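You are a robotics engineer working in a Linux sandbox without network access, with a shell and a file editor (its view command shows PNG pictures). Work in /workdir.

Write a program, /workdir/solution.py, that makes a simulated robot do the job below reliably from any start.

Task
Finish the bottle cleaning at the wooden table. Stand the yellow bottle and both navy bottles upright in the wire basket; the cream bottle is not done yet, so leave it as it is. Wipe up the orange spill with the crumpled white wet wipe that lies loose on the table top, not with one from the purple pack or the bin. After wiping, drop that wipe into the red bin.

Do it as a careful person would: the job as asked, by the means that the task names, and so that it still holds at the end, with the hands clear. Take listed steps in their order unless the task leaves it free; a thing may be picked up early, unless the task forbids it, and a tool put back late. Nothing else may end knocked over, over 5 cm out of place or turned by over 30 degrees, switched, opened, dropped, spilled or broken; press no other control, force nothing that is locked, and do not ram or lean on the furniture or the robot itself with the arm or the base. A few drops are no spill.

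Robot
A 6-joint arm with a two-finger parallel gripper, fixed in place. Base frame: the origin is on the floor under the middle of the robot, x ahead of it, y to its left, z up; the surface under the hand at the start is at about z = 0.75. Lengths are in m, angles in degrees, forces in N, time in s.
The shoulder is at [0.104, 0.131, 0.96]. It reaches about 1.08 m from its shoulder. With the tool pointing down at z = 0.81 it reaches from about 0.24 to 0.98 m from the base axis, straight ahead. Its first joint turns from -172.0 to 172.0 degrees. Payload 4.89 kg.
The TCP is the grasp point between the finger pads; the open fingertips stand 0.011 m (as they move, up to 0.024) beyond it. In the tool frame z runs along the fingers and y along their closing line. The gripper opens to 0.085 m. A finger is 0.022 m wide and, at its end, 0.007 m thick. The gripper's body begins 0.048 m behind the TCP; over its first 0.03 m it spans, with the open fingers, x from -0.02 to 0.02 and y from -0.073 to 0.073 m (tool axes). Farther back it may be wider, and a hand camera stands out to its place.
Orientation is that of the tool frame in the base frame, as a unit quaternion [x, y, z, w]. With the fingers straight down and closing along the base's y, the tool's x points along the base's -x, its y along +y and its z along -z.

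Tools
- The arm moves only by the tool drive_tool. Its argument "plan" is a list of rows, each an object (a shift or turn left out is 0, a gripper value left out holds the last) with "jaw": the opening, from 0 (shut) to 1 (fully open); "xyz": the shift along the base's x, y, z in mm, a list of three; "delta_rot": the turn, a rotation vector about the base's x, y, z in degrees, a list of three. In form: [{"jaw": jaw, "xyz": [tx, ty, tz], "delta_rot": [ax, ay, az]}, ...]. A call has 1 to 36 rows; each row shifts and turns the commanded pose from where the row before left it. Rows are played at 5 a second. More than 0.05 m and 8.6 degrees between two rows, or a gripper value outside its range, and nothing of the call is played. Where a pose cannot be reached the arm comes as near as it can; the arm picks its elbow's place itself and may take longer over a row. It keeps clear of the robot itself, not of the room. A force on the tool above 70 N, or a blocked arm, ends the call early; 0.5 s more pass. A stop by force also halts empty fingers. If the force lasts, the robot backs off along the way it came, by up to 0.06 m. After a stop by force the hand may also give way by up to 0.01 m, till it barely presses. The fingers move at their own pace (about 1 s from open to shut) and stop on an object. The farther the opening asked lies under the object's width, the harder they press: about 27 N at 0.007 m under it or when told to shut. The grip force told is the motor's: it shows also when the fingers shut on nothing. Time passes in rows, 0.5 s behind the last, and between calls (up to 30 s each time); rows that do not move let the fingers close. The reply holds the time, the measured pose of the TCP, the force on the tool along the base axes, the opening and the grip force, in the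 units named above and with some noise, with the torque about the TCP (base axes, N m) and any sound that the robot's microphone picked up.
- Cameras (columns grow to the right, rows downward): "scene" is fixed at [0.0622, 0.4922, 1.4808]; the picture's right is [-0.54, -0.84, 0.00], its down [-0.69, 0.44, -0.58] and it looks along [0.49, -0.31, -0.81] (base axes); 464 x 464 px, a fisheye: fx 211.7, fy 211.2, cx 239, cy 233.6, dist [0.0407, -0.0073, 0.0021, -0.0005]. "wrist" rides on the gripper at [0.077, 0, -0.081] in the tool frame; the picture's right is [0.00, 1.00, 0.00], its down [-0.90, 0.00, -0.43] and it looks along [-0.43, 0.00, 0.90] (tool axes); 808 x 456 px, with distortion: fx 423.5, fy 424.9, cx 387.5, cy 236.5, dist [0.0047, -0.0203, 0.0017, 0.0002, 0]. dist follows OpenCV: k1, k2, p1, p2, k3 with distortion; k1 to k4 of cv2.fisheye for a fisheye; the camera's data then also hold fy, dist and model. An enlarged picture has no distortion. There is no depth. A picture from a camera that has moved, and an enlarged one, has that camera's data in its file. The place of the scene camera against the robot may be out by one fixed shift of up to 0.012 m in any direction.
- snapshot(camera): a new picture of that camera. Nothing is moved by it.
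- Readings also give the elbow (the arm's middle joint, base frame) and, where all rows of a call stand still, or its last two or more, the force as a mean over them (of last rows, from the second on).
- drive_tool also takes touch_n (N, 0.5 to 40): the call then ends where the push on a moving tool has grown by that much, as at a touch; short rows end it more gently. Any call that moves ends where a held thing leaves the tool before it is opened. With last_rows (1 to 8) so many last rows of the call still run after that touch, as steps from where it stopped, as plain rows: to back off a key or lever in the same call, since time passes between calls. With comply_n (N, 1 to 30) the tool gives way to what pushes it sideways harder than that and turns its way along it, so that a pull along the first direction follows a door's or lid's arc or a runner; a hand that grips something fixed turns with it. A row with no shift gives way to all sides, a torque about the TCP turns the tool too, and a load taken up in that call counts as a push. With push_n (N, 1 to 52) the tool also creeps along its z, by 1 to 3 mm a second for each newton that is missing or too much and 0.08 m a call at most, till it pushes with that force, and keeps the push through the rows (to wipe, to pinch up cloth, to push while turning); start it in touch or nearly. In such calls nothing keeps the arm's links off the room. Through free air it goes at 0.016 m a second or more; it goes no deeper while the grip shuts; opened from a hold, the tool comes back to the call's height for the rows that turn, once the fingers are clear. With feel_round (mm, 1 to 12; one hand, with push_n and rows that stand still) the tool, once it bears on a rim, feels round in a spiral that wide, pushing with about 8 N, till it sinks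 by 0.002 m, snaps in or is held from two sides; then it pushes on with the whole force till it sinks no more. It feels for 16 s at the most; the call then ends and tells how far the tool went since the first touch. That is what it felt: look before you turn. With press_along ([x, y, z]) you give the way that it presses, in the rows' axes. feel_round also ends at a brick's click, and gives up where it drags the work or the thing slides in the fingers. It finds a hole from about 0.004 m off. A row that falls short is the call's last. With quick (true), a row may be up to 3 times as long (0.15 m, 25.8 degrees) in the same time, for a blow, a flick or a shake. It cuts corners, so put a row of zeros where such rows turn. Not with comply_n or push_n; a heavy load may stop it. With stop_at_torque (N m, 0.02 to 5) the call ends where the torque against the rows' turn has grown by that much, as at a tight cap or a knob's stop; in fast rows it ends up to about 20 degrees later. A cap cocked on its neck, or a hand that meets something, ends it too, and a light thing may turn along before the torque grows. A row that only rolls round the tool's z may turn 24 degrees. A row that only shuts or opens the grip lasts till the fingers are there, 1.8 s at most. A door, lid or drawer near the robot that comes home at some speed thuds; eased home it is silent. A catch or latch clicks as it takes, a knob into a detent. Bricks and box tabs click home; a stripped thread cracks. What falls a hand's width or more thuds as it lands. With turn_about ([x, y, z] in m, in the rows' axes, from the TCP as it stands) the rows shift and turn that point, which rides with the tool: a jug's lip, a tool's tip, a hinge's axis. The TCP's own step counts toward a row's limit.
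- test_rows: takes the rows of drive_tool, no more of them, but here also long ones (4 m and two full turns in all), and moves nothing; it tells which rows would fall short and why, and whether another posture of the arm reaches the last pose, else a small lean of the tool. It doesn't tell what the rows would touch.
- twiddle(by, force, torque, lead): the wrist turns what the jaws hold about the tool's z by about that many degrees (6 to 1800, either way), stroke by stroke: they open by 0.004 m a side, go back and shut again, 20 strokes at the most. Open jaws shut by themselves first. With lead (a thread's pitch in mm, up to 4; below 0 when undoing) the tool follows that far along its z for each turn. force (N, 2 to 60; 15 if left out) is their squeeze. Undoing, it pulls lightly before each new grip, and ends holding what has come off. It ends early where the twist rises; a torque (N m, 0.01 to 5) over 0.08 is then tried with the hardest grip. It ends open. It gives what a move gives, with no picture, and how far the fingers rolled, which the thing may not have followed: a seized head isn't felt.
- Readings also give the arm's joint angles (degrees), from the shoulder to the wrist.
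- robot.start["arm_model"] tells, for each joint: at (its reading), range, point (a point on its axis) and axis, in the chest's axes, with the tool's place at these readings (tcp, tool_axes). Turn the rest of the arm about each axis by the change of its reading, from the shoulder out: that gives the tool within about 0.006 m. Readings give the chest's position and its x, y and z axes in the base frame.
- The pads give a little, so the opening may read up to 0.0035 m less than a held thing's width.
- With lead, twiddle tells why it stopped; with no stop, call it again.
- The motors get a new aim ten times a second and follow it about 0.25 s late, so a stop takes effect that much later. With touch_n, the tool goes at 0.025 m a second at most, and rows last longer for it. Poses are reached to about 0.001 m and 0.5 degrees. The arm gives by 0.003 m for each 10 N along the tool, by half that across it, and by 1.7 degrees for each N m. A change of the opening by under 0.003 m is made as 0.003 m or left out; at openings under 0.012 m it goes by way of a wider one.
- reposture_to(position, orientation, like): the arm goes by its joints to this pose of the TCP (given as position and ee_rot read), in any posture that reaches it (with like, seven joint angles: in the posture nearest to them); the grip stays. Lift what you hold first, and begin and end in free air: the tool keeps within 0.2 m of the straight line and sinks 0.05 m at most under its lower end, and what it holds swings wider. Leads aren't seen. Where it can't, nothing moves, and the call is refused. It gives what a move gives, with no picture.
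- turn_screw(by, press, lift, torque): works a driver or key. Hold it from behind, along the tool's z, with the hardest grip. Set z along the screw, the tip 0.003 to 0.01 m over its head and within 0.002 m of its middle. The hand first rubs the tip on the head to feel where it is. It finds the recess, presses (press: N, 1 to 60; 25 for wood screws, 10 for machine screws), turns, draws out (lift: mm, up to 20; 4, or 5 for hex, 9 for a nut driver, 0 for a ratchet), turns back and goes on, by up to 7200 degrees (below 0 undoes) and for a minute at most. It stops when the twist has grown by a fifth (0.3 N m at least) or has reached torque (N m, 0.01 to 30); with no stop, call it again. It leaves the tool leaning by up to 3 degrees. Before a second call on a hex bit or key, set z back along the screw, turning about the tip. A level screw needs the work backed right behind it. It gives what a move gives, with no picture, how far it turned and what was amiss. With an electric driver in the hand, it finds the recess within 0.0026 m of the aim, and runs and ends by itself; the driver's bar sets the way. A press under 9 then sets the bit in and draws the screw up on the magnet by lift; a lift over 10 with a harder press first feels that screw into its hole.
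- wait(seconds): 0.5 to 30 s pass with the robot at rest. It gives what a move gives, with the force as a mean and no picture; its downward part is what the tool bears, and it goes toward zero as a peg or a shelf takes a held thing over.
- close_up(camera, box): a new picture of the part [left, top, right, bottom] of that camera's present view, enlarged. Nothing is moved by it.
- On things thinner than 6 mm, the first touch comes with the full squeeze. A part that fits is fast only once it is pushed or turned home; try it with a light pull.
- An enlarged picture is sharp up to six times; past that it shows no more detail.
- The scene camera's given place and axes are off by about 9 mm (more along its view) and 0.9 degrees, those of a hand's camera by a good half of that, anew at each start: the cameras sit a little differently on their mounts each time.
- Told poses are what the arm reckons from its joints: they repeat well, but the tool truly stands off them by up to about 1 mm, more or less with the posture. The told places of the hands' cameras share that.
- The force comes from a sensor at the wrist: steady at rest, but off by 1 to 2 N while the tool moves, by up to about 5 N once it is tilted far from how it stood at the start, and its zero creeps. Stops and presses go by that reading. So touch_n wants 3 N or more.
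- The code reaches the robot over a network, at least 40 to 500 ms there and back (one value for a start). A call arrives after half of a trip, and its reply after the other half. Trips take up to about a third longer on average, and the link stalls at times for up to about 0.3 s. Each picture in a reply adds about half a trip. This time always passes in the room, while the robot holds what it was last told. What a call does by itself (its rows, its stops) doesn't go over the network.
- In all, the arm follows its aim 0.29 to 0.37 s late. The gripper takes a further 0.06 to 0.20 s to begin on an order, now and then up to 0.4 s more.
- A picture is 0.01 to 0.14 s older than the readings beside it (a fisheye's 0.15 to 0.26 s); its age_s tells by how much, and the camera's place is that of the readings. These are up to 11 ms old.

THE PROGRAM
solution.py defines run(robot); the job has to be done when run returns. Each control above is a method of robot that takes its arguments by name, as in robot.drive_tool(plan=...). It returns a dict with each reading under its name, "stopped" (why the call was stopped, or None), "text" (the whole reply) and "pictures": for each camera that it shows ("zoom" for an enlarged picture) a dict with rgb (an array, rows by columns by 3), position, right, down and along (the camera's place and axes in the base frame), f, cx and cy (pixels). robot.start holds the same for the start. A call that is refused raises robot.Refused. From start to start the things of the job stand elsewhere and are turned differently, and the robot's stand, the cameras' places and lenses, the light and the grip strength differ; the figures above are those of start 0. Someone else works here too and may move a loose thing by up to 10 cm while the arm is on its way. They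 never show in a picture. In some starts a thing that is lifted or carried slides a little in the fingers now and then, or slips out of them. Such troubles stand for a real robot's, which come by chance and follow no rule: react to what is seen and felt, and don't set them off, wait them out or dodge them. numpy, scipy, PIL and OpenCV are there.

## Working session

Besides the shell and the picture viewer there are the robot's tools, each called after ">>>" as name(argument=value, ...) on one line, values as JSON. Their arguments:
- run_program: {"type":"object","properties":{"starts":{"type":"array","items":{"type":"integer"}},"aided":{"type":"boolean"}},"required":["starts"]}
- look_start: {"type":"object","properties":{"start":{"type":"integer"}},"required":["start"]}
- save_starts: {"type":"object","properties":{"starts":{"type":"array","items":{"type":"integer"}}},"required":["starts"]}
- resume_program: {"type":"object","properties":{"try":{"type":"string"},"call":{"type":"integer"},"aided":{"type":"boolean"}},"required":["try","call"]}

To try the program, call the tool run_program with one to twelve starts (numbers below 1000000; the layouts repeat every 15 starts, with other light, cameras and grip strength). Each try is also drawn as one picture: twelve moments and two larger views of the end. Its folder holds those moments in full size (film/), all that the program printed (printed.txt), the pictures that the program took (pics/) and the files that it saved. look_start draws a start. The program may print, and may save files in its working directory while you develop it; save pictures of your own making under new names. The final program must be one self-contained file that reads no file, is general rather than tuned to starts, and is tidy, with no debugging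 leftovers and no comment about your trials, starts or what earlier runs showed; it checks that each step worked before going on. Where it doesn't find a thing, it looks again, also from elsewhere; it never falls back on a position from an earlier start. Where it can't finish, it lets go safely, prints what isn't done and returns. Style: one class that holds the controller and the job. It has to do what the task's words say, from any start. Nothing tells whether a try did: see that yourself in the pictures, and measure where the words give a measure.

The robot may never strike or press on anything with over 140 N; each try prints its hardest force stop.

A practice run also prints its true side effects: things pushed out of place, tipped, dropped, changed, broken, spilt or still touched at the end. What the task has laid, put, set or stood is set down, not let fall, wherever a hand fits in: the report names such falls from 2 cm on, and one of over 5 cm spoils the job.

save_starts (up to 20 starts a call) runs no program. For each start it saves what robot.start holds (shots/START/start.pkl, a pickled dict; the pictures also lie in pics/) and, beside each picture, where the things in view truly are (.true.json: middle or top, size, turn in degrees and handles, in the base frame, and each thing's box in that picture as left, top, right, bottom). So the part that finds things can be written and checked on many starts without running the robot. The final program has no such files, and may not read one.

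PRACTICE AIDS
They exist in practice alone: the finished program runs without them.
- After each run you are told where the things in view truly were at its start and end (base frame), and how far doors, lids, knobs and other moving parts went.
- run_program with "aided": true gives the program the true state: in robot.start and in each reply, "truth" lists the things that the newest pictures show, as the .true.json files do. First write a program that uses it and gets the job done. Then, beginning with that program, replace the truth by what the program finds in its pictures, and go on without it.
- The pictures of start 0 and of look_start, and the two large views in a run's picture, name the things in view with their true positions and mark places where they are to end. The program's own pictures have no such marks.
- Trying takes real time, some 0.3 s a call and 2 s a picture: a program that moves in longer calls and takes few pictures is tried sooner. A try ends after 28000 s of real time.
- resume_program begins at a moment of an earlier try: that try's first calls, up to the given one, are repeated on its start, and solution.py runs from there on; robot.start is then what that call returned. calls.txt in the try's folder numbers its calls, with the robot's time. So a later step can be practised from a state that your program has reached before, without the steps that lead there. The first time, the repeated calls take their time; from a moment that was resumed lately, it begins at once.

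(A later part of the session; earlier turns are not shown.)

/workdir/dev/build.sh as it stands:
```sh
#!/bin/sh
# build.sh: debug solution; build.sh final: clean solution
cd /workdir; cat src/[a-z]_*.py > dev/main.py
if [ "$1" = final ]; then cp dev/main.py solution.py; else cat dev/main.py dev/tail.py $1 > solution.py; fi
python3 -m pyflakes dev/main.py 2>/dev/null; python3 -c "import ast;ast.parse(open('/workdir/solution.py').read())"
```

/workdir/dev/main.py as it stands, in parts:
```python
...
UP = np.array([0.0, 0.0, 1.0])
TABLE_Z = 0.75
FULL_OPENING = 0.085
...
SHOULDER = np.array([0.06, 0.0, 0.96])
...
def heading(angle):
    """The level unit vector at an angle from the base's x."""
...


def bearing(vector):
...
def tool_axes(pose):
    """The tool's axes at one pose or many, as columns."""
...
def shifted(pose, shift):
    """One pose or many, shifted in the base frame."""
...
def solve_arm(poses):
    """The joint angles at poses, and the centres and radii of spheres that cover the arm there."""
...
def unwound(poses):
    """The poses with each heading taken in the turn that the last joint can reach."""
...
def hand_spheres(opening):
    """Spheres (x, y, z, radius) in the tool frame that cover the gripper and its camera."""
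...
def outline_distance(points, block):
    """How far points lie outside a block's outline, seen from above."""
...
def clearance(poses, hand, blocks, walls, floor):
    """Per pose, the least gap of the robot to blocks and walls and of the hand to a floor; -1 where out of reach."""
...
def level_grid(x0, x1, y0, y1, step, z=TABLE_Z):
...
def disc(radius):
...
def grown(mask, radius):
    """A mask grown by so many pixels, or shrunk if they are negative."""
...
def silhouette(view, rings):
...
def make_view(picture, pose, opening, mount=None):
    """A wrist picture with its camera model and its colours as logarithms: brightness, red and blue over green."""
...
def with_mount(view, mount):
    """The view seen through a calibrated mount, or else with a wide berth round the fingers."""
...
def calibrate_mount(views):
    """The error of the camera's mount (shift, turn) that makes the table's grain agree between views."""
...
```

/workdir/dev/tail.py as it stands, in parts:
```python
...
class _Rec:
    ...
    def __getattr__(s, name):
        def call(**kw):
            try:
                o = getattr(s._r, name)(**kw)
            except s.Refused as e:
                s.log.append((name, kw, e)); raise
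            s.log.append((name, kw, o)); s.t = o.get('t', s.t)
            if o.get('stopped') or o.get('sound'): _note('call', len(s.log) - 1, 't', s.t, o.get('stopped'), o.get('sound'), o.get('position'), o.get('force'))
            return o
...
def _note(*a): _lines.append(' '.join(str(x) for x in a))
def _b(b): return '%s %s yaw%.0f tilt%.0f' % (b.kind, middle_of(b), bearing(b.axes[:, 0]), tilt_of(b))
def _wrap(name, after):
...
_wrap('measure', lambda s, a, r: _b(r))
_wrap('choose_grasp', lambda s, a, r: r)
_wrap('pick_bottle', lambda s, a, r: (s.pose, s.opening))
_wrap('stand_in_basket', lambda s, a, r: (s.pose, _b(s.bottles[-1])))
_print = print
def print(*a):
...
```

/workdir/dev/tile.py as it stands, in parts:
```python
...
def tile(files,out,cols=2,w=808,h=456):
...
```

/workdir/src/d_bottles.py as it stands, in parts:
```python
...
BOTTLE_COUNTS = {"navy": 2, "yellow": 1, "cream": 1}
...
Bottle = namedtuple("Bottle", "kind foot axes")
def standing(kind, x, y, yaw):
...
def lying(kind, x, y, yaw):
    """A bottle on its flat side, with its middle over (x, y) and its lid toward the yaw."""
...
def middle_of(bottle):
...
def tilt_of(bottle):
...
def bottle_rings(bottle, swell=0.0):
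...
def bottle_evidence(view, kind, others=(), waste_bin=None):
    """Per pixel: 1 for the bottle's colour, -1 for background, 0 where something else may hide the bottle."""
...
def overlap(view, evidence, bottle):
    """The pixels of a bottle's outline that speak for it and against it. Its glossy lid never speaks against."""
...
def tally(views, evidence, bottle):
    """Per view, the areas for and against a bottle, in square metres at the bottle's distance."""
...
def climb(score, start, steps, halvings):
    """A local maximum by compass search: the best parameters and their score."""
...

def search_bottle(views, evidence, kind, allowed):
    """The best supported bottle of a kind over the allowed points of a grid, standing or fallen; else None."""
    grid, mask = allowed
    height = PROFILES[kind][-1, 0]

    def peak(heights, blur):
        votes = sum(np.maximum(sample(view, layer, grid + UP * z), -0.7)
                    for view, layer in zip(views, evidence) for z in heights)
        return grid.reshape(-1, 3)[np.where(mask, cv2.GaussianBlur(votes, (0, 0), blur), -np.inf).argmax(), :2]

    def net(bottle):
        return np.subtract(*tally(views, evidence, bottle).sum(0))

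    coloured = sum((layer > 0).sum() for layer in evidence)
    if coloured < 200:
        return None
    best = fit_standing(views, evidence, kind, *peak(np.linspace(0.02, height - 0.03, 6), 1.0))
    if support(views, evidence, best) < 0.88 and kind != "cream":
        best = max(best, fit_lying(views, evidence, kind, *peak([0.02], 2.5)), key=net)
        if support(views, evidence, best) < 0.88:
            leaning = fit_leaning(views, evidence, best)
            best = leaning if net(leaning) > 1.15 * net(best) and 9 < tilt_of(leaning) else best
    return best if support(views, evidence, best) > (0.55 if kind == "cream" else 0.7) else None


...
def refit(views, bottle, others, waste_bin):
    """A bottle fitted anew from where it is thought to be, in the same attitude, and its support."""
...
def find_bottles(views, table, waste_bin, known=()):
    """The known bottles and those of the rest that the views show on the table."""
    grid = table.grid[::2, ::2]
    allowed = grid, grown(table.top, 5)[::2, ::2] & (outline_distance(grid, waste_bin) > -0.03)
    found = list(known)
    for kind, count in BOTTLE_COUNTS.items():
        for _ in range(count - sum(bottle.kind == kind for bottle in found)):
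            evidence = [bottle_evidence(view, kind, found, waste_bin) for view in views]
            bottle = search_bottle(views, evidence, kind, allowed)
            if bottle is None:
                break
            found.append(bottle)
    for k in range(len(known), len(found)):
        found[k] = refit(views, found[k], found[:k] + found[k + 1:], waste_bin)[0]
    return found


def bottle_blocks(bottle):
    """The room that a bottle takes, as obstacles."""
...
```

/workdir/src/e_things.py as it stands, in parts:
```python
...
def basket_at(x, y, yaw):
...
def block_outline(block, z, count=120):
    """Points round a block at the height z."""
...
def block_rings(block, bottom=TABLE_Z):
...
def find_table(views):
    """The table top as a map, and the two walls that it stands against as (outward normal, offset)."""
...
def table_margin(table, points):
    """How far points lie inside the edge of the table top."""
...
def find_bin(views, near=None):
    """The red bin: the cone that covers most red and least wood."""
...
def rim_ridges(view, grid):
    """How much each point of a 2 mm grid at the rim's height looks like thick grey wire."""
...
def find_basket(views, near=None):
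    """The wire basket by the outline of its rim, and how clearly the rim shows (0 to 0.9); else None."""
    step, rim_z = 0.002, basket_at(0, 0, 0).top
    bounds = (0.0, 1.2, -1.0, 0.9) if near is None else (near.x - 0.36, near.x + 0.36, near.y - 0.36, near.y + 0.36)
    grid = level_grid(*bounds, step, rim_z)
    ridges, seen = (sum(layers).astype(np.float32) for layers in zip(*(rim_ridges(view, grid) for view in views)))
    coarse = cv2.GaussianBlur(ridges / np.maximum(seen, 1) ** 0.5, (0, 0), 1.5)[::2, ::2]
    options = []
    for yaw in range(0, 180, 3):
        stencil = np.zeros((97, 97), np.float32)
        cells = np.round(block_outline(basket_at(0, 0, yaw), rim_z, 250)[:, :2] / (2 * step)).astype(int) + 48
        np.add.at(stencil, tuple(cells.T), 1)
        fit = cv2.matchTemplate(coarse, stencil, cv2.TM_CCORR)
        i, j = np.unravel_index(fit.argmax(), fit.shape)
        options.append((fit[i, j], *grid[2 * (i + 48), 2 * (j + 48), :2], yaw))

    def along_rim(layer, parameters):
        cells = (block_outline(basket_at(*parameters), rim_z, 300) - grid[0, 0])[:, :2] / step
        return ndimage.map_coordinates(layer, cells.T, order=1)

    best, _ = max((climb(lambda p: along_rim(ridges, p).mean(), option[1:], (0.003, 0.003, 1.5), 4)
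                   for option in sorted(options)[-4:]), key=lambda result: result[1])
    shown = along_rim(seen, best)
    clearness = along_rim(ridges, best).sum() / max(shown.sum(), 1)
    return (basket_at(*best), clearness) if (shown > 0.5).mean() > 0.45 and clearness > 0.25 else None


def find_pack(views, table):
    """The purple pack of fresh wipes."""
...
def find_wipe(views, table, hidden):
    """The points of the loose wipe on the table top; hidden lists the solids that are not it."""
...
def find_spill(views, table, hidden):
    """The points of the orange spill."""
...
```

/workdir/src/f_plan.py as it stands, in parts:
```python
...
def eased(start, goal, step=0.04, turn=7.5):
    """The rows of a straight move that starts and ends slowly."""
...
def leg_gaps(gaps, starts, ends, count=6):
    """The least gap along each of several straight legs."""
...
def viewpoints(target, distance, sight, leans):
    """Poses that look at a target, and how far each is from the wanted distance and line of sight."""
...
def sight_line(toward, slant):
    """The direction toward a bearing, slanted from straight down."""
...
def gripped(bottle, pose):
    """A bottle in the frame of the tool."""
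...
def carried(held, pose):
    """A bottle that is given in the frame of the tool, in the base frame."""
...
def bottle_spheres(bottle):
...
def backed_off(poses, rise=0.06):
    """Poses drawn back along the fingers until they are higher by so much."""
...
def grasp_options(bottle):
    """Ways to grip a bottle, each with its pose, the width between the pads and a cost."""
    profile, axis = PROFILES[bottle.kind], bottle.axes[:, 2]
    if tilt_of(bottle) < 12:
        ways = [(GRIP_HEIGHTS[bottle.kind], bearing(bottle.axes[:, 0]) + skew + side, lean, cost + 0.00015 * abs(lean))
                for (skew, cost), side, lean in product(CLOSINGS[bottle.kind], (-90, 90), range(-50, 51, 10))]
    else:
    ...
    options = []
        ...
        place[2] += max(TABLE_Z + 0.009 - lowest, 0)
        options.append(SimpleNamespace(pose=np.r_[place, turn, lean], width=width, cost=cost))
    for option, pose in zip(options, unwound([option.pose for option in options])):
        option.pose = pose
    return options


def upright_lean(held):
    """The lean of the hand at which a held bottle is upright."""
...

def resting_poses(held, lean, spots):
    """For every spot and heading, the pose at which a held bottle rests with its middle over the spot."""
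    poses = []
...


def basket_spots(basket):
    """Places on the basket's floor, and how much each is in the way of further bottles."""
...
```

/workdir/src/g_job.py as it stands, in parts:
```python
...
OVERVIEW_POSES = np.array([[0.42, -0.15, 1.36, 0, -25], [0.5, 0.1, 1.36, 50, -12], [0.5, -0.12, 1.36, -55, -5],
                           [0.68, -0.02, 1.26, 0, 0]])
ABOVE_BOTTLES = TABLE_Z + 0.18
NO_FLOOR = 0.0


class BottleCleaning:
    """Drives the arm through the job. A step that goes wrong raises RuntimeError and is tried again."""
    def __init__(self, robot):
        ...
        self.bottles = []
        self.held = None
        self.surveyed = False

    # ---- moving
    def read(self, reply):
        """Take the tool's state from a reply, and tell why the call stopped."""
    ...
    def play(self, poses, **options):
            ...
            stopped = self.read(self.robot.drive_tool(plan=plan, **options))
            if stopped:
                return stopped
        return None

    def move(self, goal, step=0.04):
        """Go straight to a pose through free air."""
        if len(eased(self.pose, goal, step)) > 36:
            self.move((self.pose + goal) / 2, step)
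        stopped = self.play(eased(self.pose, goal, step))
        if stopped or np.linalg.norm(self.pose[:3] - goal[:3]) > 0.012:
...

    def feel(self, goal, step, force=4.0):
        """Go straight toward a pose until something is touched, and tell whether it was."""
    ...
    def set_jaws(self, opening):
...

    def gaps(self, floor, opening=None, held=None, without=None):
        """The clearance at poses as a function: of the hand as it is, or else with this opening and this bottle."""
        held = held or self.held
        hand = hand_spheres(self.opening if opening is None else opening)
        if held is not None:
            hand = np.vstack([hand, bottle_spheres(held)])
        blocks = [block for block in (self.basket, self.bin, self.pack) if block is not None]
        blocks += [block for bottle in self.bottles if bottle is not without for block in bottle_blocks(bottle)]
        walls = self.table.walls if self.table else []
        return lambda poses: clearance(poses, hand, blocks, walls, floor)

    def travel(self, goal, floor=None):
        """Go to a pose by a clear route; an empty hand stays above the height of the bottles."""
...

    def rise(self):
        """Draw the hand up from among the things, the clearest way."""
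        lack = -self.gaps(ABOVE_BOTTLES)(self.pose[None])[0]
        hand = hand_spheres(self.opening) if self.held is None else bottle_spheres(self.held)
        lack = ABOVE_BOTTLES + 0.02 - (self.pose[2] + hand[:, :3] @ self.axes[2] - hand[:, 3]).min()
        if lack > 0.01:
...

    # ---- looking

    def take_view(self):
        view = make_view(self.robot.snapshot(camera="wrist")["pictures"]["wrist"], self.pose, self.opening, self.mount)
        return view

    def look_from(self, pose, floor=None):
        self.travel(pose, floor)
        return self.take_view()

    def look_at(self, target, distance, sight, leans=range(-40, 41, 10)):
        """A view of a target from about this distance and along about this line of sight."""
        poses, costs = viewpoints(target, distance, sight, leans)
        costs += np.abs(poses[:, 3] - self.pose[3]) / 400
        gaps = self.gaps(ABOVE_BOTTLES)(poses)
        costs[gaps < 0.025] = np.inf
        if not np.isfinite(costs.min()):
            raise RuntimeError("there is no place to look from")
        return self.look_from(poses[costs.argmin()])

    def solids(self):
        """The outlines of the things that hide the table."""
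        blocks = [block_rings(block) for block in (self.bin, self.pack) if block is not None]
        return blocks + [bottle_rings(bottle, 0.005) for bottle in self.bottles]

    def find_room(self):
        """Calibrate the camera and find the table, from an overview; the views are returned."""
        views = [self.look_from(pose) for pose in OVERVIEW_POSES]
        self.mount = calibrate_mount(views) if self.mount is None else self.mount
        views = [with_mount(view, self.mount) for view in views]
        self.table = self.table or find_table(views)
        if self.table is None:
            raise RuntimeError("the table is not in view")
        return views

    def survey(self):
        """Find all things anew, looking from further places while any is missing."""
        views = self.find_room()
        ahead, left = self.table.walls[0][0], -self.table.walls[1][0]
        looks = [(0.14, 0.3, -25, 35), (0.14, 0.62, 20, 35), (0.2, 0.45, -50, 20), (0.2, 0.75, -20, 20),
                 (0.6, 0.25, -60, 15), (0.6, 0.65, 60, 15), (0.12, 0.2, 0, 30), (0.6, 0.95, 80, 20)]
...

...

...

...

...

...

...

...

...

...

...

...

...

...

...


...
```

View /workdir/dev/a.png

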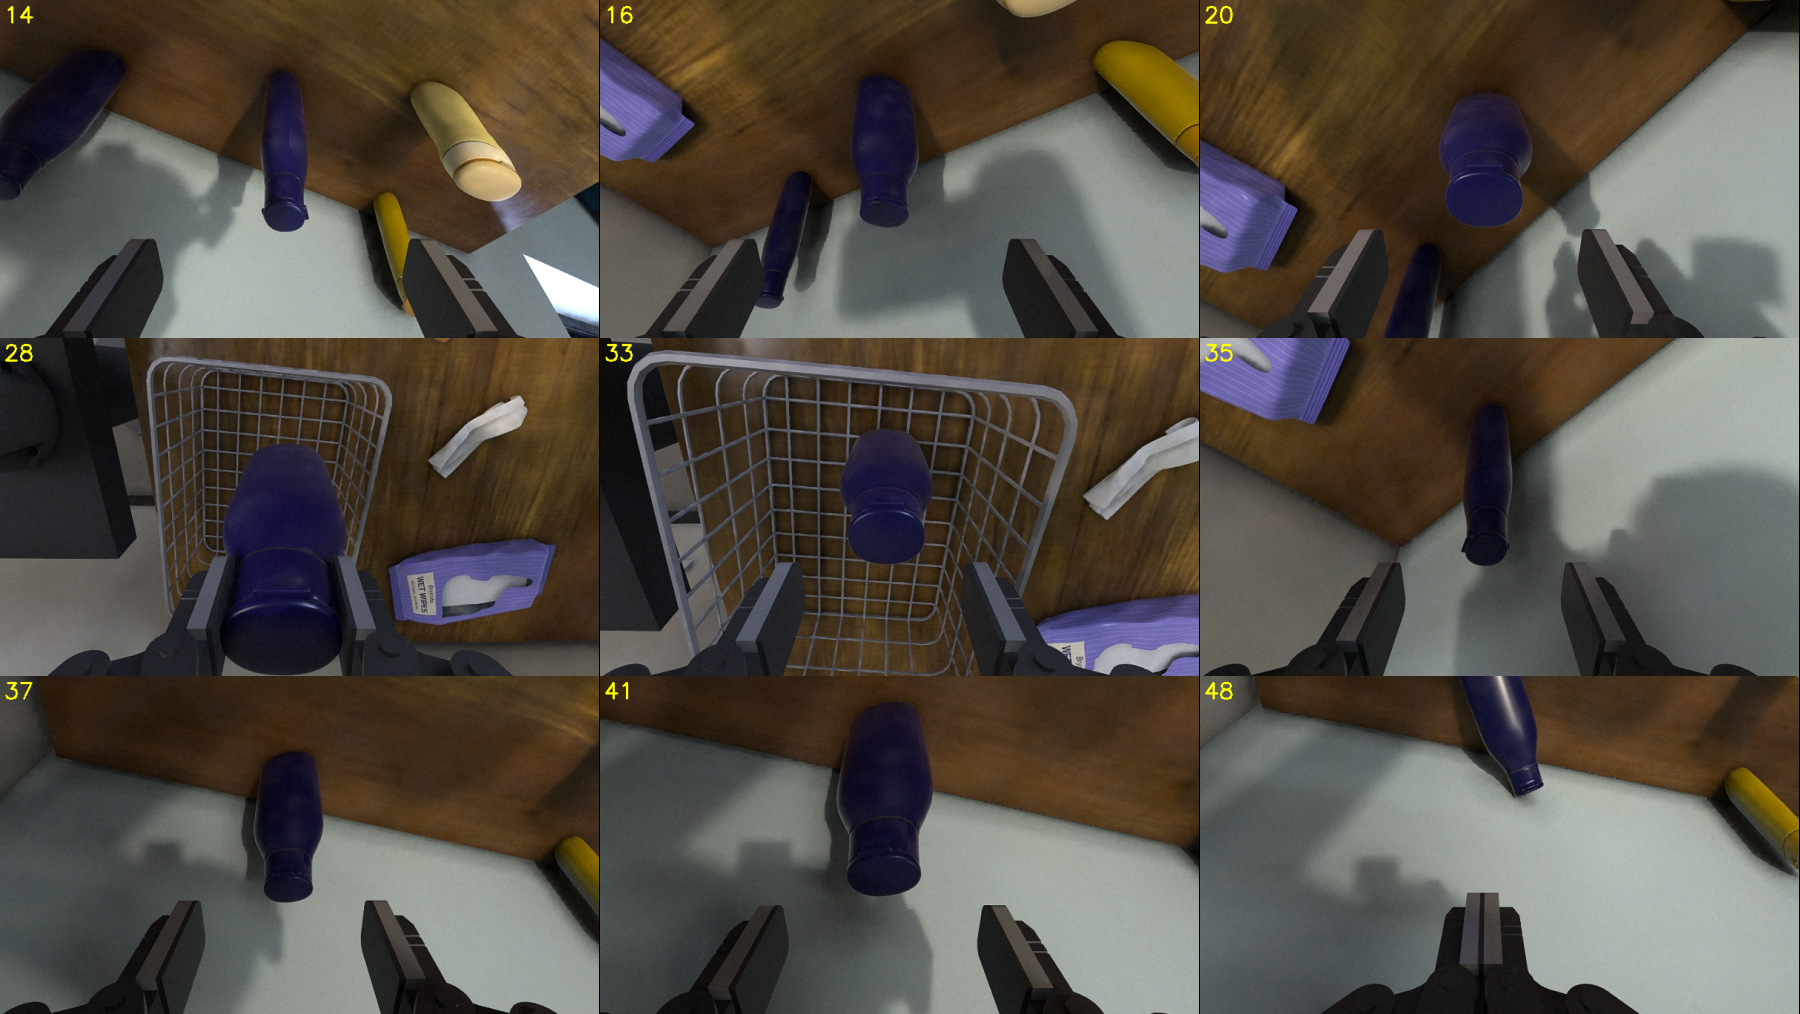

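```bash
cd /workdir; python3 - <<'E'
p='/workdir/src/g_job.py';s=open(p).read()
head=s[:s.index("    # ---- looking")]
head=head.replace('''        self.held = None
        self.surveyed = False
''','''        self.held = None
        self.has_wipe = self.surveyed = False
''')
head=head.replace('''            if stopped:
                return stopped
        return None
''','''            if stopped and "left the tool" in stopped:
                self.held, self.has_wipe = None, False
                raise RuntimeError("what the hand held has slipped out")
            if stopped:
                return stopped
        return None
''')
head=head.replace('''        if len(eased(self.pose, goal, step)) > 36:
            self.move((self.pose + goal) / 2, step)
''','''        while len(eased(self.pose, goal, step)) > 36:
            self.move((self.pose + goal) / 2, step)
''')
head=head.replace('''        lack = -self.gaps(ABOVE_BOTTLES)(self.pose[None])[0]
        hand = hand_spheres(self.opening) if self.held is None else bottle_spheres(self.held)
''','''        hand = self.hand(self.opening, self.held)
''')
head=head.replace('''    def gaps(self, floor, opening=None, held=None, without=None):
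        """The clearance at poses as a function: of the hand as it is, or else with this opening and this bottle."""
        held = held or self.held
        hand = hand_spheres(self.opening if opening is None else opening)
        if held is not None:
            hand = np.vstack([hand, bottle_spheres(held)])
        blocks = [block for block in (self.basket, self.bin, self.pack) if block is not None]
        blocks += [block for bottle in self.bottles if bottle is not without for block in bottle_blocks(bottle)]
        walls = self.table.walls if self.table else []
        return lambda poses: clearance(poses, hand, blocks, walls, floor)
''','''    def hand(self, opening, held):
        """The spheres that cover the hand and its load."""
        load = [] if held is None else [bottle_spheres(held)]
        return np.vstack([hand_spheres(opening)] + load + [HANGING_WIPE] * self.has_wipe)

    def blocks(self, without=None):
        blocks = [block for block in (self.basket, self.bin, self.pack) if block is not None]
        return blocks + [block for bottle in self.others(without) for block in bottle_blocks(bottle)]

    def gaps(self, floor, hand=None, without=None):
        """The clearance at poses as a function, for the present hand or another one, leaving out one bottle."""
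        hand = self.hand(self.opening, self.held) if hand is None else hand
        blocks, walls = self.blocks(without), self.table.walls if self.table else []
        return lambda poses: clearance(poses, hand, blocks, walls, floor)
''')
head=head.replace('''NO_FLOOR = 0.0
''','''NO_FLOOR = 0.0
HANGING_WIPE = np.array([[0, 0, 0.05, 0.04]])
''')
rest='''    # ---- looking

    def take_view(self):
        """A picture from here. A held bottle is measured in it, since it may have slid, and then masked out."""
        view = make_view(self.robot.snapshot(camera="wrist")["pictures"]["wrist"], self.pose, self.opening, self.mount)
        if self.held is not None:
            bottle = fit_held(view, carried(self.held, self.pose), self.bottles)
            self.held = gripped(bottle, self.pose)
            view.free &= ~silhouette(view, bottle_rings(bottle, 0.004))
        return view

    def look_from(self, pose, floor=None):
        self.travel(pose, floor)
        return self.take_view()

    def look_at(self, target, distance, sight, leans=range(-40, 41, 10)):
        """A view of a target from about this distance and along about this line of sight."""
        poses, costs = viewpoints(target, distance, sight, leans)
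        costs += np.abs(poses[:, 3] - self.pose[3]) / 400
        costs[self.gaps(ABOVE_BOTTLES)(poses) < 0.025] = np.inf
        if not np.isfinite(costs.min()):
            raise RuntimeError("there is no place to look from")
        return self.look_from(poses[costs.argmin()])

    def solids(self):
        """The outlines of the things that hide the table."""
        blocks = [block_rings(block) for block in (self.bin, self.pack) if block is not None]
        return blocks + [bottle_rings(bottle, 0.005) for bottle in self.bottles]

    def survey(self):
        """Find all things anew, looking from further places while any is missing."""
        views = [self.look_from(pose) for pose in OVERVIEW_POSES]
        self.mount = calibrate_mount(views) if self.mount is None else self.mount
        views = [with_mount(view, self.mount) for view in views]
        self.table = self.table or find_table(views)
        if self.table is None:
            raise RuntimeError("the table is not in view")
        self.bin = find_bin(views) or self.bin
        ahead, left = self.table.walls[0][0], -self.table.walls[1][0]
        for count, (back, aside, toward, slant) in enumerate(TABLE_LOOKS):
            target = self.table.corner - ahead * back + left * aside + UP * 0.06
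            views.append(self.look_at(target, 0.5, sight_line(toward, slant)))
            if count % 2 and self.find_things(views):
                break
        self.surveyed = True

    def find_things(self, views):
        """Find the things in the views, and tell whether all are there."""
        self.bin = find_bin(views) or self.bin
        self.basket = find_basket(views)
        self.pack = find_pack(views, self.table) or self.pack
        self.bottles = find_bottles(views, self.table, self.bin)
        self.wipe = find_wipe(views, self.table, self.solids())
        if self.spill is None:
            self.spill = find_spill(views, self.table, self.solids())
        things = (self.bin, self.basket, self.wipe, self.spill)
        return len(self.bottles) == sum(BOTTLE_COUNTS.values()) and all(thing is not None for thing in things)

    def others(self, bottle):
        return [other for other in self.bottles if other is not bottle]

    def check_bottles(self, view):
        """Make sure that the bottles in a view are where they were."""
        for bottle in self.bottles:
            pro, contra = tally([view], [bottle_evidence(view, bottle.kind, self.others(bottle), self.bin)], bottle)[0]
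            if contra > 0.0012 and pro < contra:
                raise RuntimeError(f"a {bottle.kind} bottle is not where it was")

    def measure(self, bottle, views):
        """Fit a bottle anew to close views."""
        self.check_bottles(views[-1])
        better, share = refit(views, bottle, self.others(bottle), self.bin)
        if share < 0.75:
            raise RuntimeError(f"the views of a {bottle.kind} bottle disagree")
        self.bottles = self.others(bottle) + [better]
        return better

    def check_basket(self, view):
        """Make sure of the basket's place, and look for it again if its rim is not where it was."""
        if not rim_shows(view, self.basket):
            middle = np.array([self.basket.x, self.basket.y, self.basket.top])
            views = [self.look_at(middle, 0.5, sight_line(toward, 10)) for toward in (-70, 20)]
            basket = find_basket(views, self.basket)
            if basket is None:
                raise RuntimeError("the basket is not where it was")
            self.basket, view = basket, views[-1]
        self.check_bottles(view)

    # ---- the bottles

    def in_basket(self, bottle):
        return self.basket is not None and outline_distance(middle_of(bottle), self.basket) < -0.02

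    def loose_bottles(self):
        return [bottle for bottle in self.bottles
                if bottle.kind != "cream" and not (self.in_basket(bottle) and tilt_of(bottle) < 8)]

    def grasps(self, bottle):
        """The grasps of a bottle that the hand has room for, best first."""
        options = grasp_options(bottle)
        for opening in {option.opening for option in options}:
            group = [option for option in options if option.opening == opening]
            poses = np.array([option.pose for option in group])
            gaps = self.gaps(NO_FLOOR, hand_spheres(opening), bottle)
            room = np.minimum(leg_gaps(gaps, poses, np.array([option.entry for option in group])),
                              gaps(shifted(poses, UP * 0.03)))
            stretch = np.maximum(35 - solve_arm(poses)[0][:, 2], 0)
            for option, gap, strain in zip(group, room, stretch):
                option.cost += 0.0003 * strain - min(gap, 0.025) if gap > 0.004 else np.inf
        return sorted((option for option in options if option.cost < 1), key=lambda option: option.cost)

    def table_spots(self, without):
        """Free places on the table, and how cramped or far out each is."""
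        spots = self.table.grid[::10, ::10].reshape(-1, 3)
        room = np.min([table_margin(self.table, spots) - 0.02] +
                      [outline_distance(spots, block) for block in self.blocks(without)] +
                      [np.linalg.norm(spots[:, None] - points[::10], axis=-1).min(1)
                       for points in (self.wipe, self.spill) if points is not None], axis=0)
        costs = 0.1 * np.abs(np.linalg.norm((spots - SHOULDER)[:, :2], axis=1) - 0.62) - 0.4 * np.minimum(room, 0.13)
        best = np.argsort(np.where(room > 0.04, costs, np.inf))[:min(30, max((room > 0.04).sum(), 1))]
        return spots[best], costs[best]

    def placement(self, held, width, goal, without=None):
        """The best pose to set a held bottle down for a goal (see GOALS), and its cost; else None."""
        lean = upright_lean(held)
        lean -= np.sign(lean) * 90 * (goal == "lay on the table")
        spots, costs = basket_spots(self.basket) if goal == "stand in the basket" else self.table_spots(without)
        poses = resting_poses(held, lean, spots)
        costs = np.tile(costs, len(poses) // len(spots)) + 0.00002 * np.abs(poses[:, 3] - self.pose[3])
        gaps = self.gaps(NO_FLOOR, self.hand(min(width + 0.022, FULL_OPENING), held), without)
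        best = np.argsort(costs - np.minimum(gaps(poses), 0.025))[:40]
        room = leg_gaps(gaps, poses[best], shifted(poses[best], UP * 0.18), 10)
        costs = np.where((room > 0.006) & (abs(lean) < 60), costs[best] - np.minimum(room, 0.025), np.inf)
        return (poses[best[costs.argmin()]], costs.min()) if np.isfinite(costs.min()) else None

    def choose_grasp(self, bottle):
        """A grasp and a goal for a bottle: the basket if it can be, or else a step toward it."""
        by_lean = {}
        for grasp in self.grasps(bottle):
            by_lean.setdefault(round(upright_lean(gripped(bottle, grasp.pose))), grasp)
        for goal in GOALS:
            rated = []
            for lean, grasp in by_lean.items():
                if len(rated) < 3 and (abs(lean) < 57) != (goal == "lay on the table"):
                    place = self.placement(gripped(bottle, grasp.pose), grasp.width, goal, bottle)
                    rated += [(grasp.cost + place[1], grasp)] if place else []
            if rated:
                return min(rated, key=lambda entry: entry[0])[1], goal
        raise RuntimeError(f"the hand has no room at a {bottle.kind} bottle")

    def pick_bottle(self, bottle):
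        """Measure a bottle from close by, grip it and lift it; the goal that the grasp allows is returned."""
        middle = middle_of(bottle)
        toward, views = bearing(middle - SHOULDER), []
        for side in sorted((-35, 35), key=lambda side: abs(toward + side - self.pose[3])):
            views.append(self.look_at(middle, 0.3, sight_line(toward + side, 35)))
            self.check_bottles(views[-1])
        bottle = self.measure(bottle, views)
        grasp, goal = self.choose_grasp(bottle)
        self.set_jaws(grasp.opening)
        bottle = self.measure(bottle, views + [self.look_from(grasp.entry, TABLE_Z)])
        grasp = min(grasp_options(bottle), key=lambda option: np.abs((option.pose - grasp.pose) * (1, 1, 1, 0.01, 0.01)).sum())
        self.move(grasp.pose + 0.7 * (grasp.entry - grasp.pose))
        if self.feel(grasp.pose, 0.005):
            raise RuntimeError("the hand met something on its way to a bottle")
        self.set_jaws(0)
        if self.opening < 0.02:
            self.set_jaws(grasp.opening)
            raise RuntimeError("the jaws did not close on the bottle")
        self.held, self.bottles = gripped(bottle, self.pose), self.others(bottle)
        self.move(shifted(self.pose, UP * 0.03), 0.015)
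        if self.in_basket(bottle) or tilt_of(bottle) > 12:
            self.rise()
        return goal

    def set_down(self, goal):
        """Carry the held bottle to its goal, lower it until it rests, let go and see that it stays."""
        for _ in range(4):
            held, basket = self.held, self.basket
            place = self.placement(held, self.opening, goal)
            if place is None:
                raise RuntimeError(f"there is no room to {goal}")
            view = self.look_from(shifted(place[0], UP * 0.18))
            (self.check_basket if goal == "stand in the basket" else self.check_bottles)(view)
            if self.basket is basket and np.linalg.norm(self.held.foot - held.foot) < 0.008:
                break
        pose = place[0]
        if self.feel(shifted(pose, UP * 0.025), 0.005) or not self.feel(shifted(pose, -UP * 0.02), 0.0015):
            raise RuntimeError("the bottle did not come to rest where it should")
        bottle = settled(carried(self.held, self.pose))
        self.set_jaws(self.opening + 0.022)
        self.held = None
        self.bottles.append(bottle)
        self.rise(bottle)
        self.check_bottles(self.take_view())

    def stow_bottles(self):
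        for _ in range(8):
            if not self.loose_bottles():
                break
            costs = [min([grasp.cost for grasp in self.grasps(bottle)], default=1) for bottle in self.loose_bottles()]
            self.set_down(self.pick_bottle(self.loose_bottles()[int(np.argmin(costs))]))
        if sum(bottle.kind != "cream" for bottle in self.bottles) < 3 or self.loose_bottles():
            raise RuntimeError("not all bottles are in the basket")

    # ---- the whole

    def recover(self):
        """Get the hand empty and clear after a trouble, and look at everything again."""
        if self.held is not None:
            self.rise()
            self.set_down("stand on the table" if abs(upright_lean(self.held)) < 57 else "lay on the table")
        self.rise()
        self.set_jaws(FULL_OPENING)
        self.survey()

    def persist(self, step, tries):
        """Try a step until it is done, and tell whether it is."""
        for _ in range(tries):
            try:
                if not self.surveyed:
                    self.recover()
                step()
                return True
            except (RuntimeError, self.robot.Refused) as trouble:
                print(f"Trouble: {trouble}.")
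                self.surveyed = False
        return False

    def run(self):
        self.persist(self.stow_bottles, 5)
        self.look_at(np.array([self.basket.x, self.basket.y, 0.85]), 0.45, sight_line(0, 0))


def run(robot):
    BottleCleaning(robot).run()
'''
head=head.replace('''ABOVE_BOTTLES =''','''# Further looks at the table: the target's way back from the far wall and from the right wall, and the line of sight.
TABLE_LOOKS = [(0.14, 0.3, -25, 35), (0.14, 0.62, 20, 35), (0.2, 0.45, -50, 20), (0.2, 0.75, -20, 20),
               (0.6, 0.25, -60, 15), (0.6, 0.65, 60, 15), (0.12, 0.2, 0, 30), (0.6, 0.95, 80, 20)]
GOALS = ("stand in the basket", "stand on the table", "lay on the table")
ABOVE_BOTTLES =''')
i=head.index("    def rise(self):")
head=head[:i]+'''    def rise(self, without=None):
        """Draw the hand up from among the things, the clearest way; it may be round one bottle."""
        hand = self.hand(self.opening, self.held)
        lack = ABOVE_BOTTLES + 0.03 - (self.pose[2] + hand[:, :3] @ self.axes[2] - hand[:, 3]).min()
        if lack > 0.01:
            inward = heading(bearing(SHOULDER - self.pose[:3]))
            goals = np.array([shifted(self.pose, lack * (UP + slope * inward)) for slope in (0, 0.25, 0.6)] +
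                             [backed_off(self.pose, lack)])
            room = leg_gaps(self.gaps(NO_FLOOR, without=without), self.pose + 0.15 * (goals - self.pose), goals, 10)
            self.move(goals[np.minimum(room, 0.02).argmax()], 0.02)

'''
open(p,'w').write(head+rest)

p='/workdir/src/f_plan.py';s=open(p).read()
s=s.replace('''        options.append(SimpleNamespace(pose=np.r_[place, turn, lean], width=width, cost=cost))
    for option, pose in zip(options, unwound([option.pose for option in options])):
        option.pose = pose
    return options
''','''        opening = min(np.ceil(width * 100) / 100 + 0.03, FULL_OPENING)
        options.append(SimpleNamespace(pose=np.r_[place, turn, lean], width=width, opening=opening, cost=cost))
    for option, pose in zip(options, unwound([option.pose for option in options])):
        option.pose, option.entry = pose, backed_off(pose, 0.06 if tilt_of(bottle) < 12 else 0.09)
    return options
''')
s=s.replace('"""Ways to grip a bottle, each with its pose, the width between the pads and a cost."""','"""Ways to grip a bottle: the pose, the pose to come in from, the width to be held, the opening and a cost."""')
s=s.replace('''def resting_poses(''','''def settled(bottle):
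    """A bottle as it comes to rest on the table when it is let go."""
    x, y, _ = middle_of(bottle)
    if tilt_of(bottle) < 45:
        return standing(bottle.kind, x, y, bearing(bottle.axes[:, 0]))
    return lying(bottle.kind, x, y, bearing(bottle.axes[:, 2]))


def resting_poses(''')
open(p,'w').write(s)

p='/workdir/src/d_bottles.py';s=open(p).read()
s=s.replace('''def search_bottle(''','''def fit_held(view, bottle, others):
    """A bottle in the jaws as the view shows it: it may have slid, swung or spun between the pads."""
    evidence = bottle_evidence(view, bottle.kind, others)
    tcp, axes = view.pose[:3], tool_axes(view.pose)
    steps = np.array([0.004, 0.004, 4, 15])

    def build(across, along, swing, spin):
        swung, spun = Rotation.from_rotvec([axes[:, 1] * swing, UP * spin], degrees=True).as_matrix()
        foot = tcp + swung @ (bottle.foot - tcp) + axes @ (across, 0, along)
        return Bottle(bottle.kind, foot, swung @ bottle.axes @ spun)

    def score(parameters):
        return np.subtract(*overlap(view, evidence, build(*parameters))) - 150 * np.abs(parameters / steps).sum()

    starts = [(0, 0, swing, 0) for swing in (0, -15, 15)]
    return build(*max((climb(score, start, steps, 3) for start in starts), key=lambda result: result[1])[0])


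def search_bottle(''')
s=s.replace('''    allowed = grid, grown(table.top, 5)[::2, ::2] & (outline_distance(grid, waste_bin) > -0.03)
''','''    allowed = grid, grown(table.top, 5)[::2, ::2]
''')
open(p,'w').write(s)

p='/workdir/src/e_things.py';s=open(p).read()
s=s.replace('''    """The wire basket by the outline of its rim, and how clearly the rim shows (0 to 0.9); else None."""''','''    """The wire basket, by the outline of its rim; else None."""''')
s=s.replace('''    return (basket_at(*best), clearness) if (shown > 0.5).mean() > 0.45 and clearness > 0.25 else None
''','''    return basket_at(*best) if (shown > 0.5).mean() > 0.45 and clearness > 0.25 else None


def rim_clearness(view, basket):
    grid = level_grid(basket.x - 0.22, basket.x + 0.22, basket.y - 0.22, basket.y + 0.22, 0.002, basket.top)
    cells = ((block_outline(basket, basket.top, 300) - grid[0, 0])[:, :2] / 0.002).T
    ridges, seen = rim_ridges(view, grid)
    on_rim, shown = (ndimage.map_coordinates(layer, cells, order=0) for layer in (cv2.dilate(ridges, disc(2)), seen))
    return shown.mean(), (on_rim[shown] > 0.25).mean() if shown.any() else 0.0


def rim_shows(view, basket):
    """Whether a view shows a good part of the basket's rim in its place."""
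    shown, clear = rim_clearness(view, basket)
    return shown > 0.15 and clear > 0.75
''')
open(p,'w').write(s)

p='/workdir/dev/tail.py';s=open(p).read()
s=s.replace("_wrap('stand_in_basket', lambda s, a, r: (s.pose, _b(s.bottles[-1])))","""_wrap('set_down', lambda s, a, r: (a[0], s.pose, _b(s.bottles[-1])))
def _held(s, a, r):
    if s.held is None: return None
    o = s.robot.log[-1][2]; b = carried(s.held, s.pose)
    t = [t for t in o.get('truth', []) if t['name'] == b.kind + ' bottle']
    t = min(t, key=lambda t: np.linalg.norm(middle_of(b) - t['centre'])) if t else None
    return 'held', _b(b), 'lean %.1f' % upright_lean(s.held), 'rim', s.basket and np.round(rim_clearness(r, s.basket), 2), t and (t['centre'], t['yaw'], t['tilt'])
_wrap('take_view', _held)""")
s=s.replace("_wrap('choose_grasp', lambda s, a, r: r)","_wrap('choose_grasp', lambda s, a, r: (r[0].pose, round(float(r[0].width), 3), round(float(r[0].cost), 4), r[1]))")
s=s.replace("o.get('stopped') or o.get('sound'): _note('call', len(s.log) - 1, 't', s.t, o.get('stopped'), o.get('sound'),","o.get('stopped') or o.get('heard'): _note('call', len(s.log) - 1, 't', s.t, str(o.get('stopped'))[11:50], o.get('heard'),")
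open(p,'w').write(s)
E
sh dev/build.sh; cat > dev/notes.sh <<'E'
#!/bin/sh
# notes.sh [width]: notes of the last batch of runs
cd /workdir; b=$(ls runs | tail -1 | cut -d_ -f1); for d in runs/${b}_*; do echo "== $d"; cut -c1-${1:-260} $d/notes.txt | sed 's/array//g; s/np.float64//g' | grep -E "${2:-.}"; done
E
chmod +x dev/notes.sh
```

```text
(no output)
```

>>> run_program(starts=[30,32], aided=true)

```text
start 30: the program ran to its end; ended at 250 s after 126 calls; force stops 0; side effects: none; picture: runs/009_start30/film.png
truly, at the start (base frame, m): yellow bottle middle [1.016, 0.233, 0.827], turned 52.0 degrees; basket top [0.388, -0.102, 0.755], turned -95.0 degrees; navy bottle middle [0.925, -0.002, 0.834], turned -139.0 degrees; navy bottle middle [0.992, -0.188, 0.834], turned -61.0 degrees; wet wipe middle [0.679, -0.036, 0.759], its own corners [[0.69, -0.017, 0.756], [0.725, 0.005, 0.753], [0.63, -0.083, 0.772], [0.638, -0.095, 0.75]], 27% lying open; red bin middle [0.399, 0.3, 0.871], turned 169.0 degrees
truly, at the end (base frame, m): yellow bottle middle [1.016, 0.233, 0.827], turned 52.0 degrees; basket top [0.388, -0.102, 0.755], turned -95.0 degrees; navy bottle middle [0.4, -0.184, 0.839], turned 178.0 degrees; navy bottle middle [0.372, -0.021, 0.839], turned -13.0 degrees; wet wipe middle [0.679, -0.036, 0.759], its own corners [[0.69, -0.017, 0.756], [0.725, 0.005, 0.753], [0.63, -0.083, 0.772], [0.638, -0.095, 0.75]], 27% lying open; red bin middle [0.399, 0.3, 0.871], turned 169.0 degrees; navy bottle lid middle [0.4, -0.183, 0.927], turned to -0.0 degrees (shut 0.0, open 150.0); navy bottle lid middle [0.372, -0.021, 0.927], turned to -0.0 degrees (shut 0.0, open 150.0); wire basket middle [0.388, -0.102, 0.825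], turned -95.0 degrees; dried wipe wad middle [0.419, 0.242, 0.951], turned -69.0 degrees; stained wipe middle [0.389, 0.26, 0.981], its own corners [[0.373, 0.269, 0.976], [0.324, 0.297, 0.98], [0.439, 0.205, 0.992], [0.454, 0.239, 0.96]], 30% lying open
truly, parts that move: navy bottle lid turns from 0 (shut) to 150 (open) degrees: -0 at the start, -0 to -0 on the way, -0 at the end; cream bottle lid turns from 0 (shut) to 150 (open) degrees: -0 at the start, -0 to -0 on the way, -0 at the end; navy bottle lid turns from 0 (shut) to 150 (open) degrees: -0 at the start, -0 to -0 on the way, -0 at the end; navy bottle lid turns from 0 (shut) to 150 (open) degrees: -0 at the start, -0 to -0 on the way, -0 at the end; yellow bottle lid turns from 0 (shut) to 150 (open) degrees: -0 at the start, -0 to -0 on the way, -0 at the end; navy bottle lid turns from 0 (shut) to 150 (open) degrees: -0 at the start, -0 to -0 on the way, -0 at the end; navy bottle lid turns from 0 (shut) to 150 (open) degrees: -0 at the start, -0 to -0 on the way, -0 at the end
Trouble: the hand has no room at a yellow bottle.
Trouble: the hand has no room at a yellow bottle.
Trouble: the hand has no room at a yellow bottle.
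Trouble: the hand has no room at a yellow bottle.
Trouble: the hand has no room at a yellow bottle.

start 32: the program ran to its end; ended at 273 s after 127 calls; force stops 0; side effects: none; picture: runs/009_start32/film.png
truly, at the start (base frame, m): yellow bottle middle [1.049, 0.251, 0.827], turned -93.0 degrees; basket top [0.397, 0.002, 0.755], turned -86.0 degrees; navy bottle middle [1.039, 0.029, 0.834], turned 119.0 degrees; navy bottle middle [0.967, -0.148, 0.834], turned 126.0 degrees; wet wipe middle [0.729, 0.014, 0.759], its own corners [[0.74, 0.033, 0.756], [0.775, 0.055, 0.753], [0.68, -0.033, 0.772], [0.688, -0.045, 0.75]], 27% lying open; red bin middle [0.388, 0.395, 0.871], turned -174.0 degrees; stained wipe middle [0.39, 0.354, 0.981], its own corners [[0.372, 0.359, 0.976], [0.318, 0.37, 0.98], [0.454, 0.315, 0.992], [0.459, 0.353, 0.96]], 31% lying open; stained wipe middle [0.395, 0.439, 0.981], its own corners [[0.412, 0.434, 0.974], [0.467, 0.427, 0.977], [0.325, 0.472, 0.989], [0.324, 0.427, 0.972]], 31% lying open; dried wipe wad middle [0.341, 0.36, 0.952], turned 169.0 degrees; dried wipe wad middle [0.424, 0.346, 0.951], turned -52.0 degrees; dried wipe wad middle [0.353, 0.445, 0.952], turned -173.0 degrees; dried wipe wad middle [0.438, 0.432, 0.951], turned 97.0 degrees; dried wipe wad middle [0.34, 0.368, 0.908], turned -10.0 degrees; dried wipe wad middle [0.418, 0.343, 0.907], turned -130.0 degrees; dried wipe wad middle [0.363, 0.447, 0.908], turned -138.0 degrees; dried wipe wad middle [0.438, 0.425, 0.907], turned -93.0 degrees
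truly, at the end (base frame, m): yellow bottle middle [0.366, -0.083, 0.832], turned 45.0 degrees; basket top [0.397, 0.002, 0.755], turned -86.0 degrees; navy bottle middle [0.435, -0.051, 0.839], turned 115.0 degrees; navy bottle middle [0.371, 0.085, 0.839], turned 175.0 degrees; wet wipe middle [0.729, 0.014, 0.759], its own corners [[0.74, 0.033, 0.756], [0.775, 0.055, 0.753], [0.68, -0.033, 0.772], [0.688, -0.045, 0.75]], 27% lying open; red bin middle [0.388, 0.395, 0.871], turned -174.0 degrees; navy bottle lid middle [0.371, 0.085, 0.927], turned to -0.0 degrees (shut 0.0, open 150.0); navy bottle lid middle [0.435, -0.051, 0.927], turned to -0.0 degrees (shut 0.0, open 150.0); yellow bottle lid middle [0.366, -0.083, 0.912], turned to 0.0 degrees (shut 0.0, open 150.0); stained wipe middle [0.39, 0.354, 0.981], its own corners [[0.372, 0.359, 0.976], [0.318, 0.37, 0.98], [0.454, 0.315, 0.992], [0.459, 0.353, 0.96]], 31% lying open; dried wipe wad middle [0.424, 0.346, 0.951], turned -52.0 degrees; wire basket middle [0.397, 0.002, 0.825], turned -86.0 degrees; dried wipe wad middle [0.341, 0.36, 0.952], turned 169.0 degrees; dried wipe wad middle [0.418, 0.343, 0.907], turned -130.0 degrees; dried wipe wad middle [0.34, 0.368, 0.908], turned -10.0 degrees
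truly, parts that move: cream bottle lid turns from 0 (shut) to 150 (open) degrees: -0 at the start, -0 to -0 on the way, -0 at the end; navy bottle lid turns from 0 (shut) to 150 (open) degrees: -0 at the start, -0 to -0 on the way, -0 at the end; navy bottle lid turns from 0 (shut) to 150 (open) degrees: -0 at the start, -0 to -0 on the way, -0 at the end; yellow bottle lid turns from 0 (shut) to 150 (open) degrees: -0 at the start, -0 to 0.3 on the way, 0 at the end; navy bottle lid turns from 0 (shut) to 150 (open) degrees: -0 at the start, -0 to 0.8 on the way, -0 at the end; navy bottle lid turns from 0 (shut) to 150 (open) degrees: 0 at the start, 0 to 0 on the way, 0 at the end; navy bottle lid turns from 0 (shut) to 150 (open) degrees: -0 at the start, -0 to -0 on the way, -0 at the end; navy bottle lid turns from 0 (shut) to 150 (open) degrees: 0 at the start, 0 to 0 on the way, 0 at the end
Trouble: the basket is not where it was.
```

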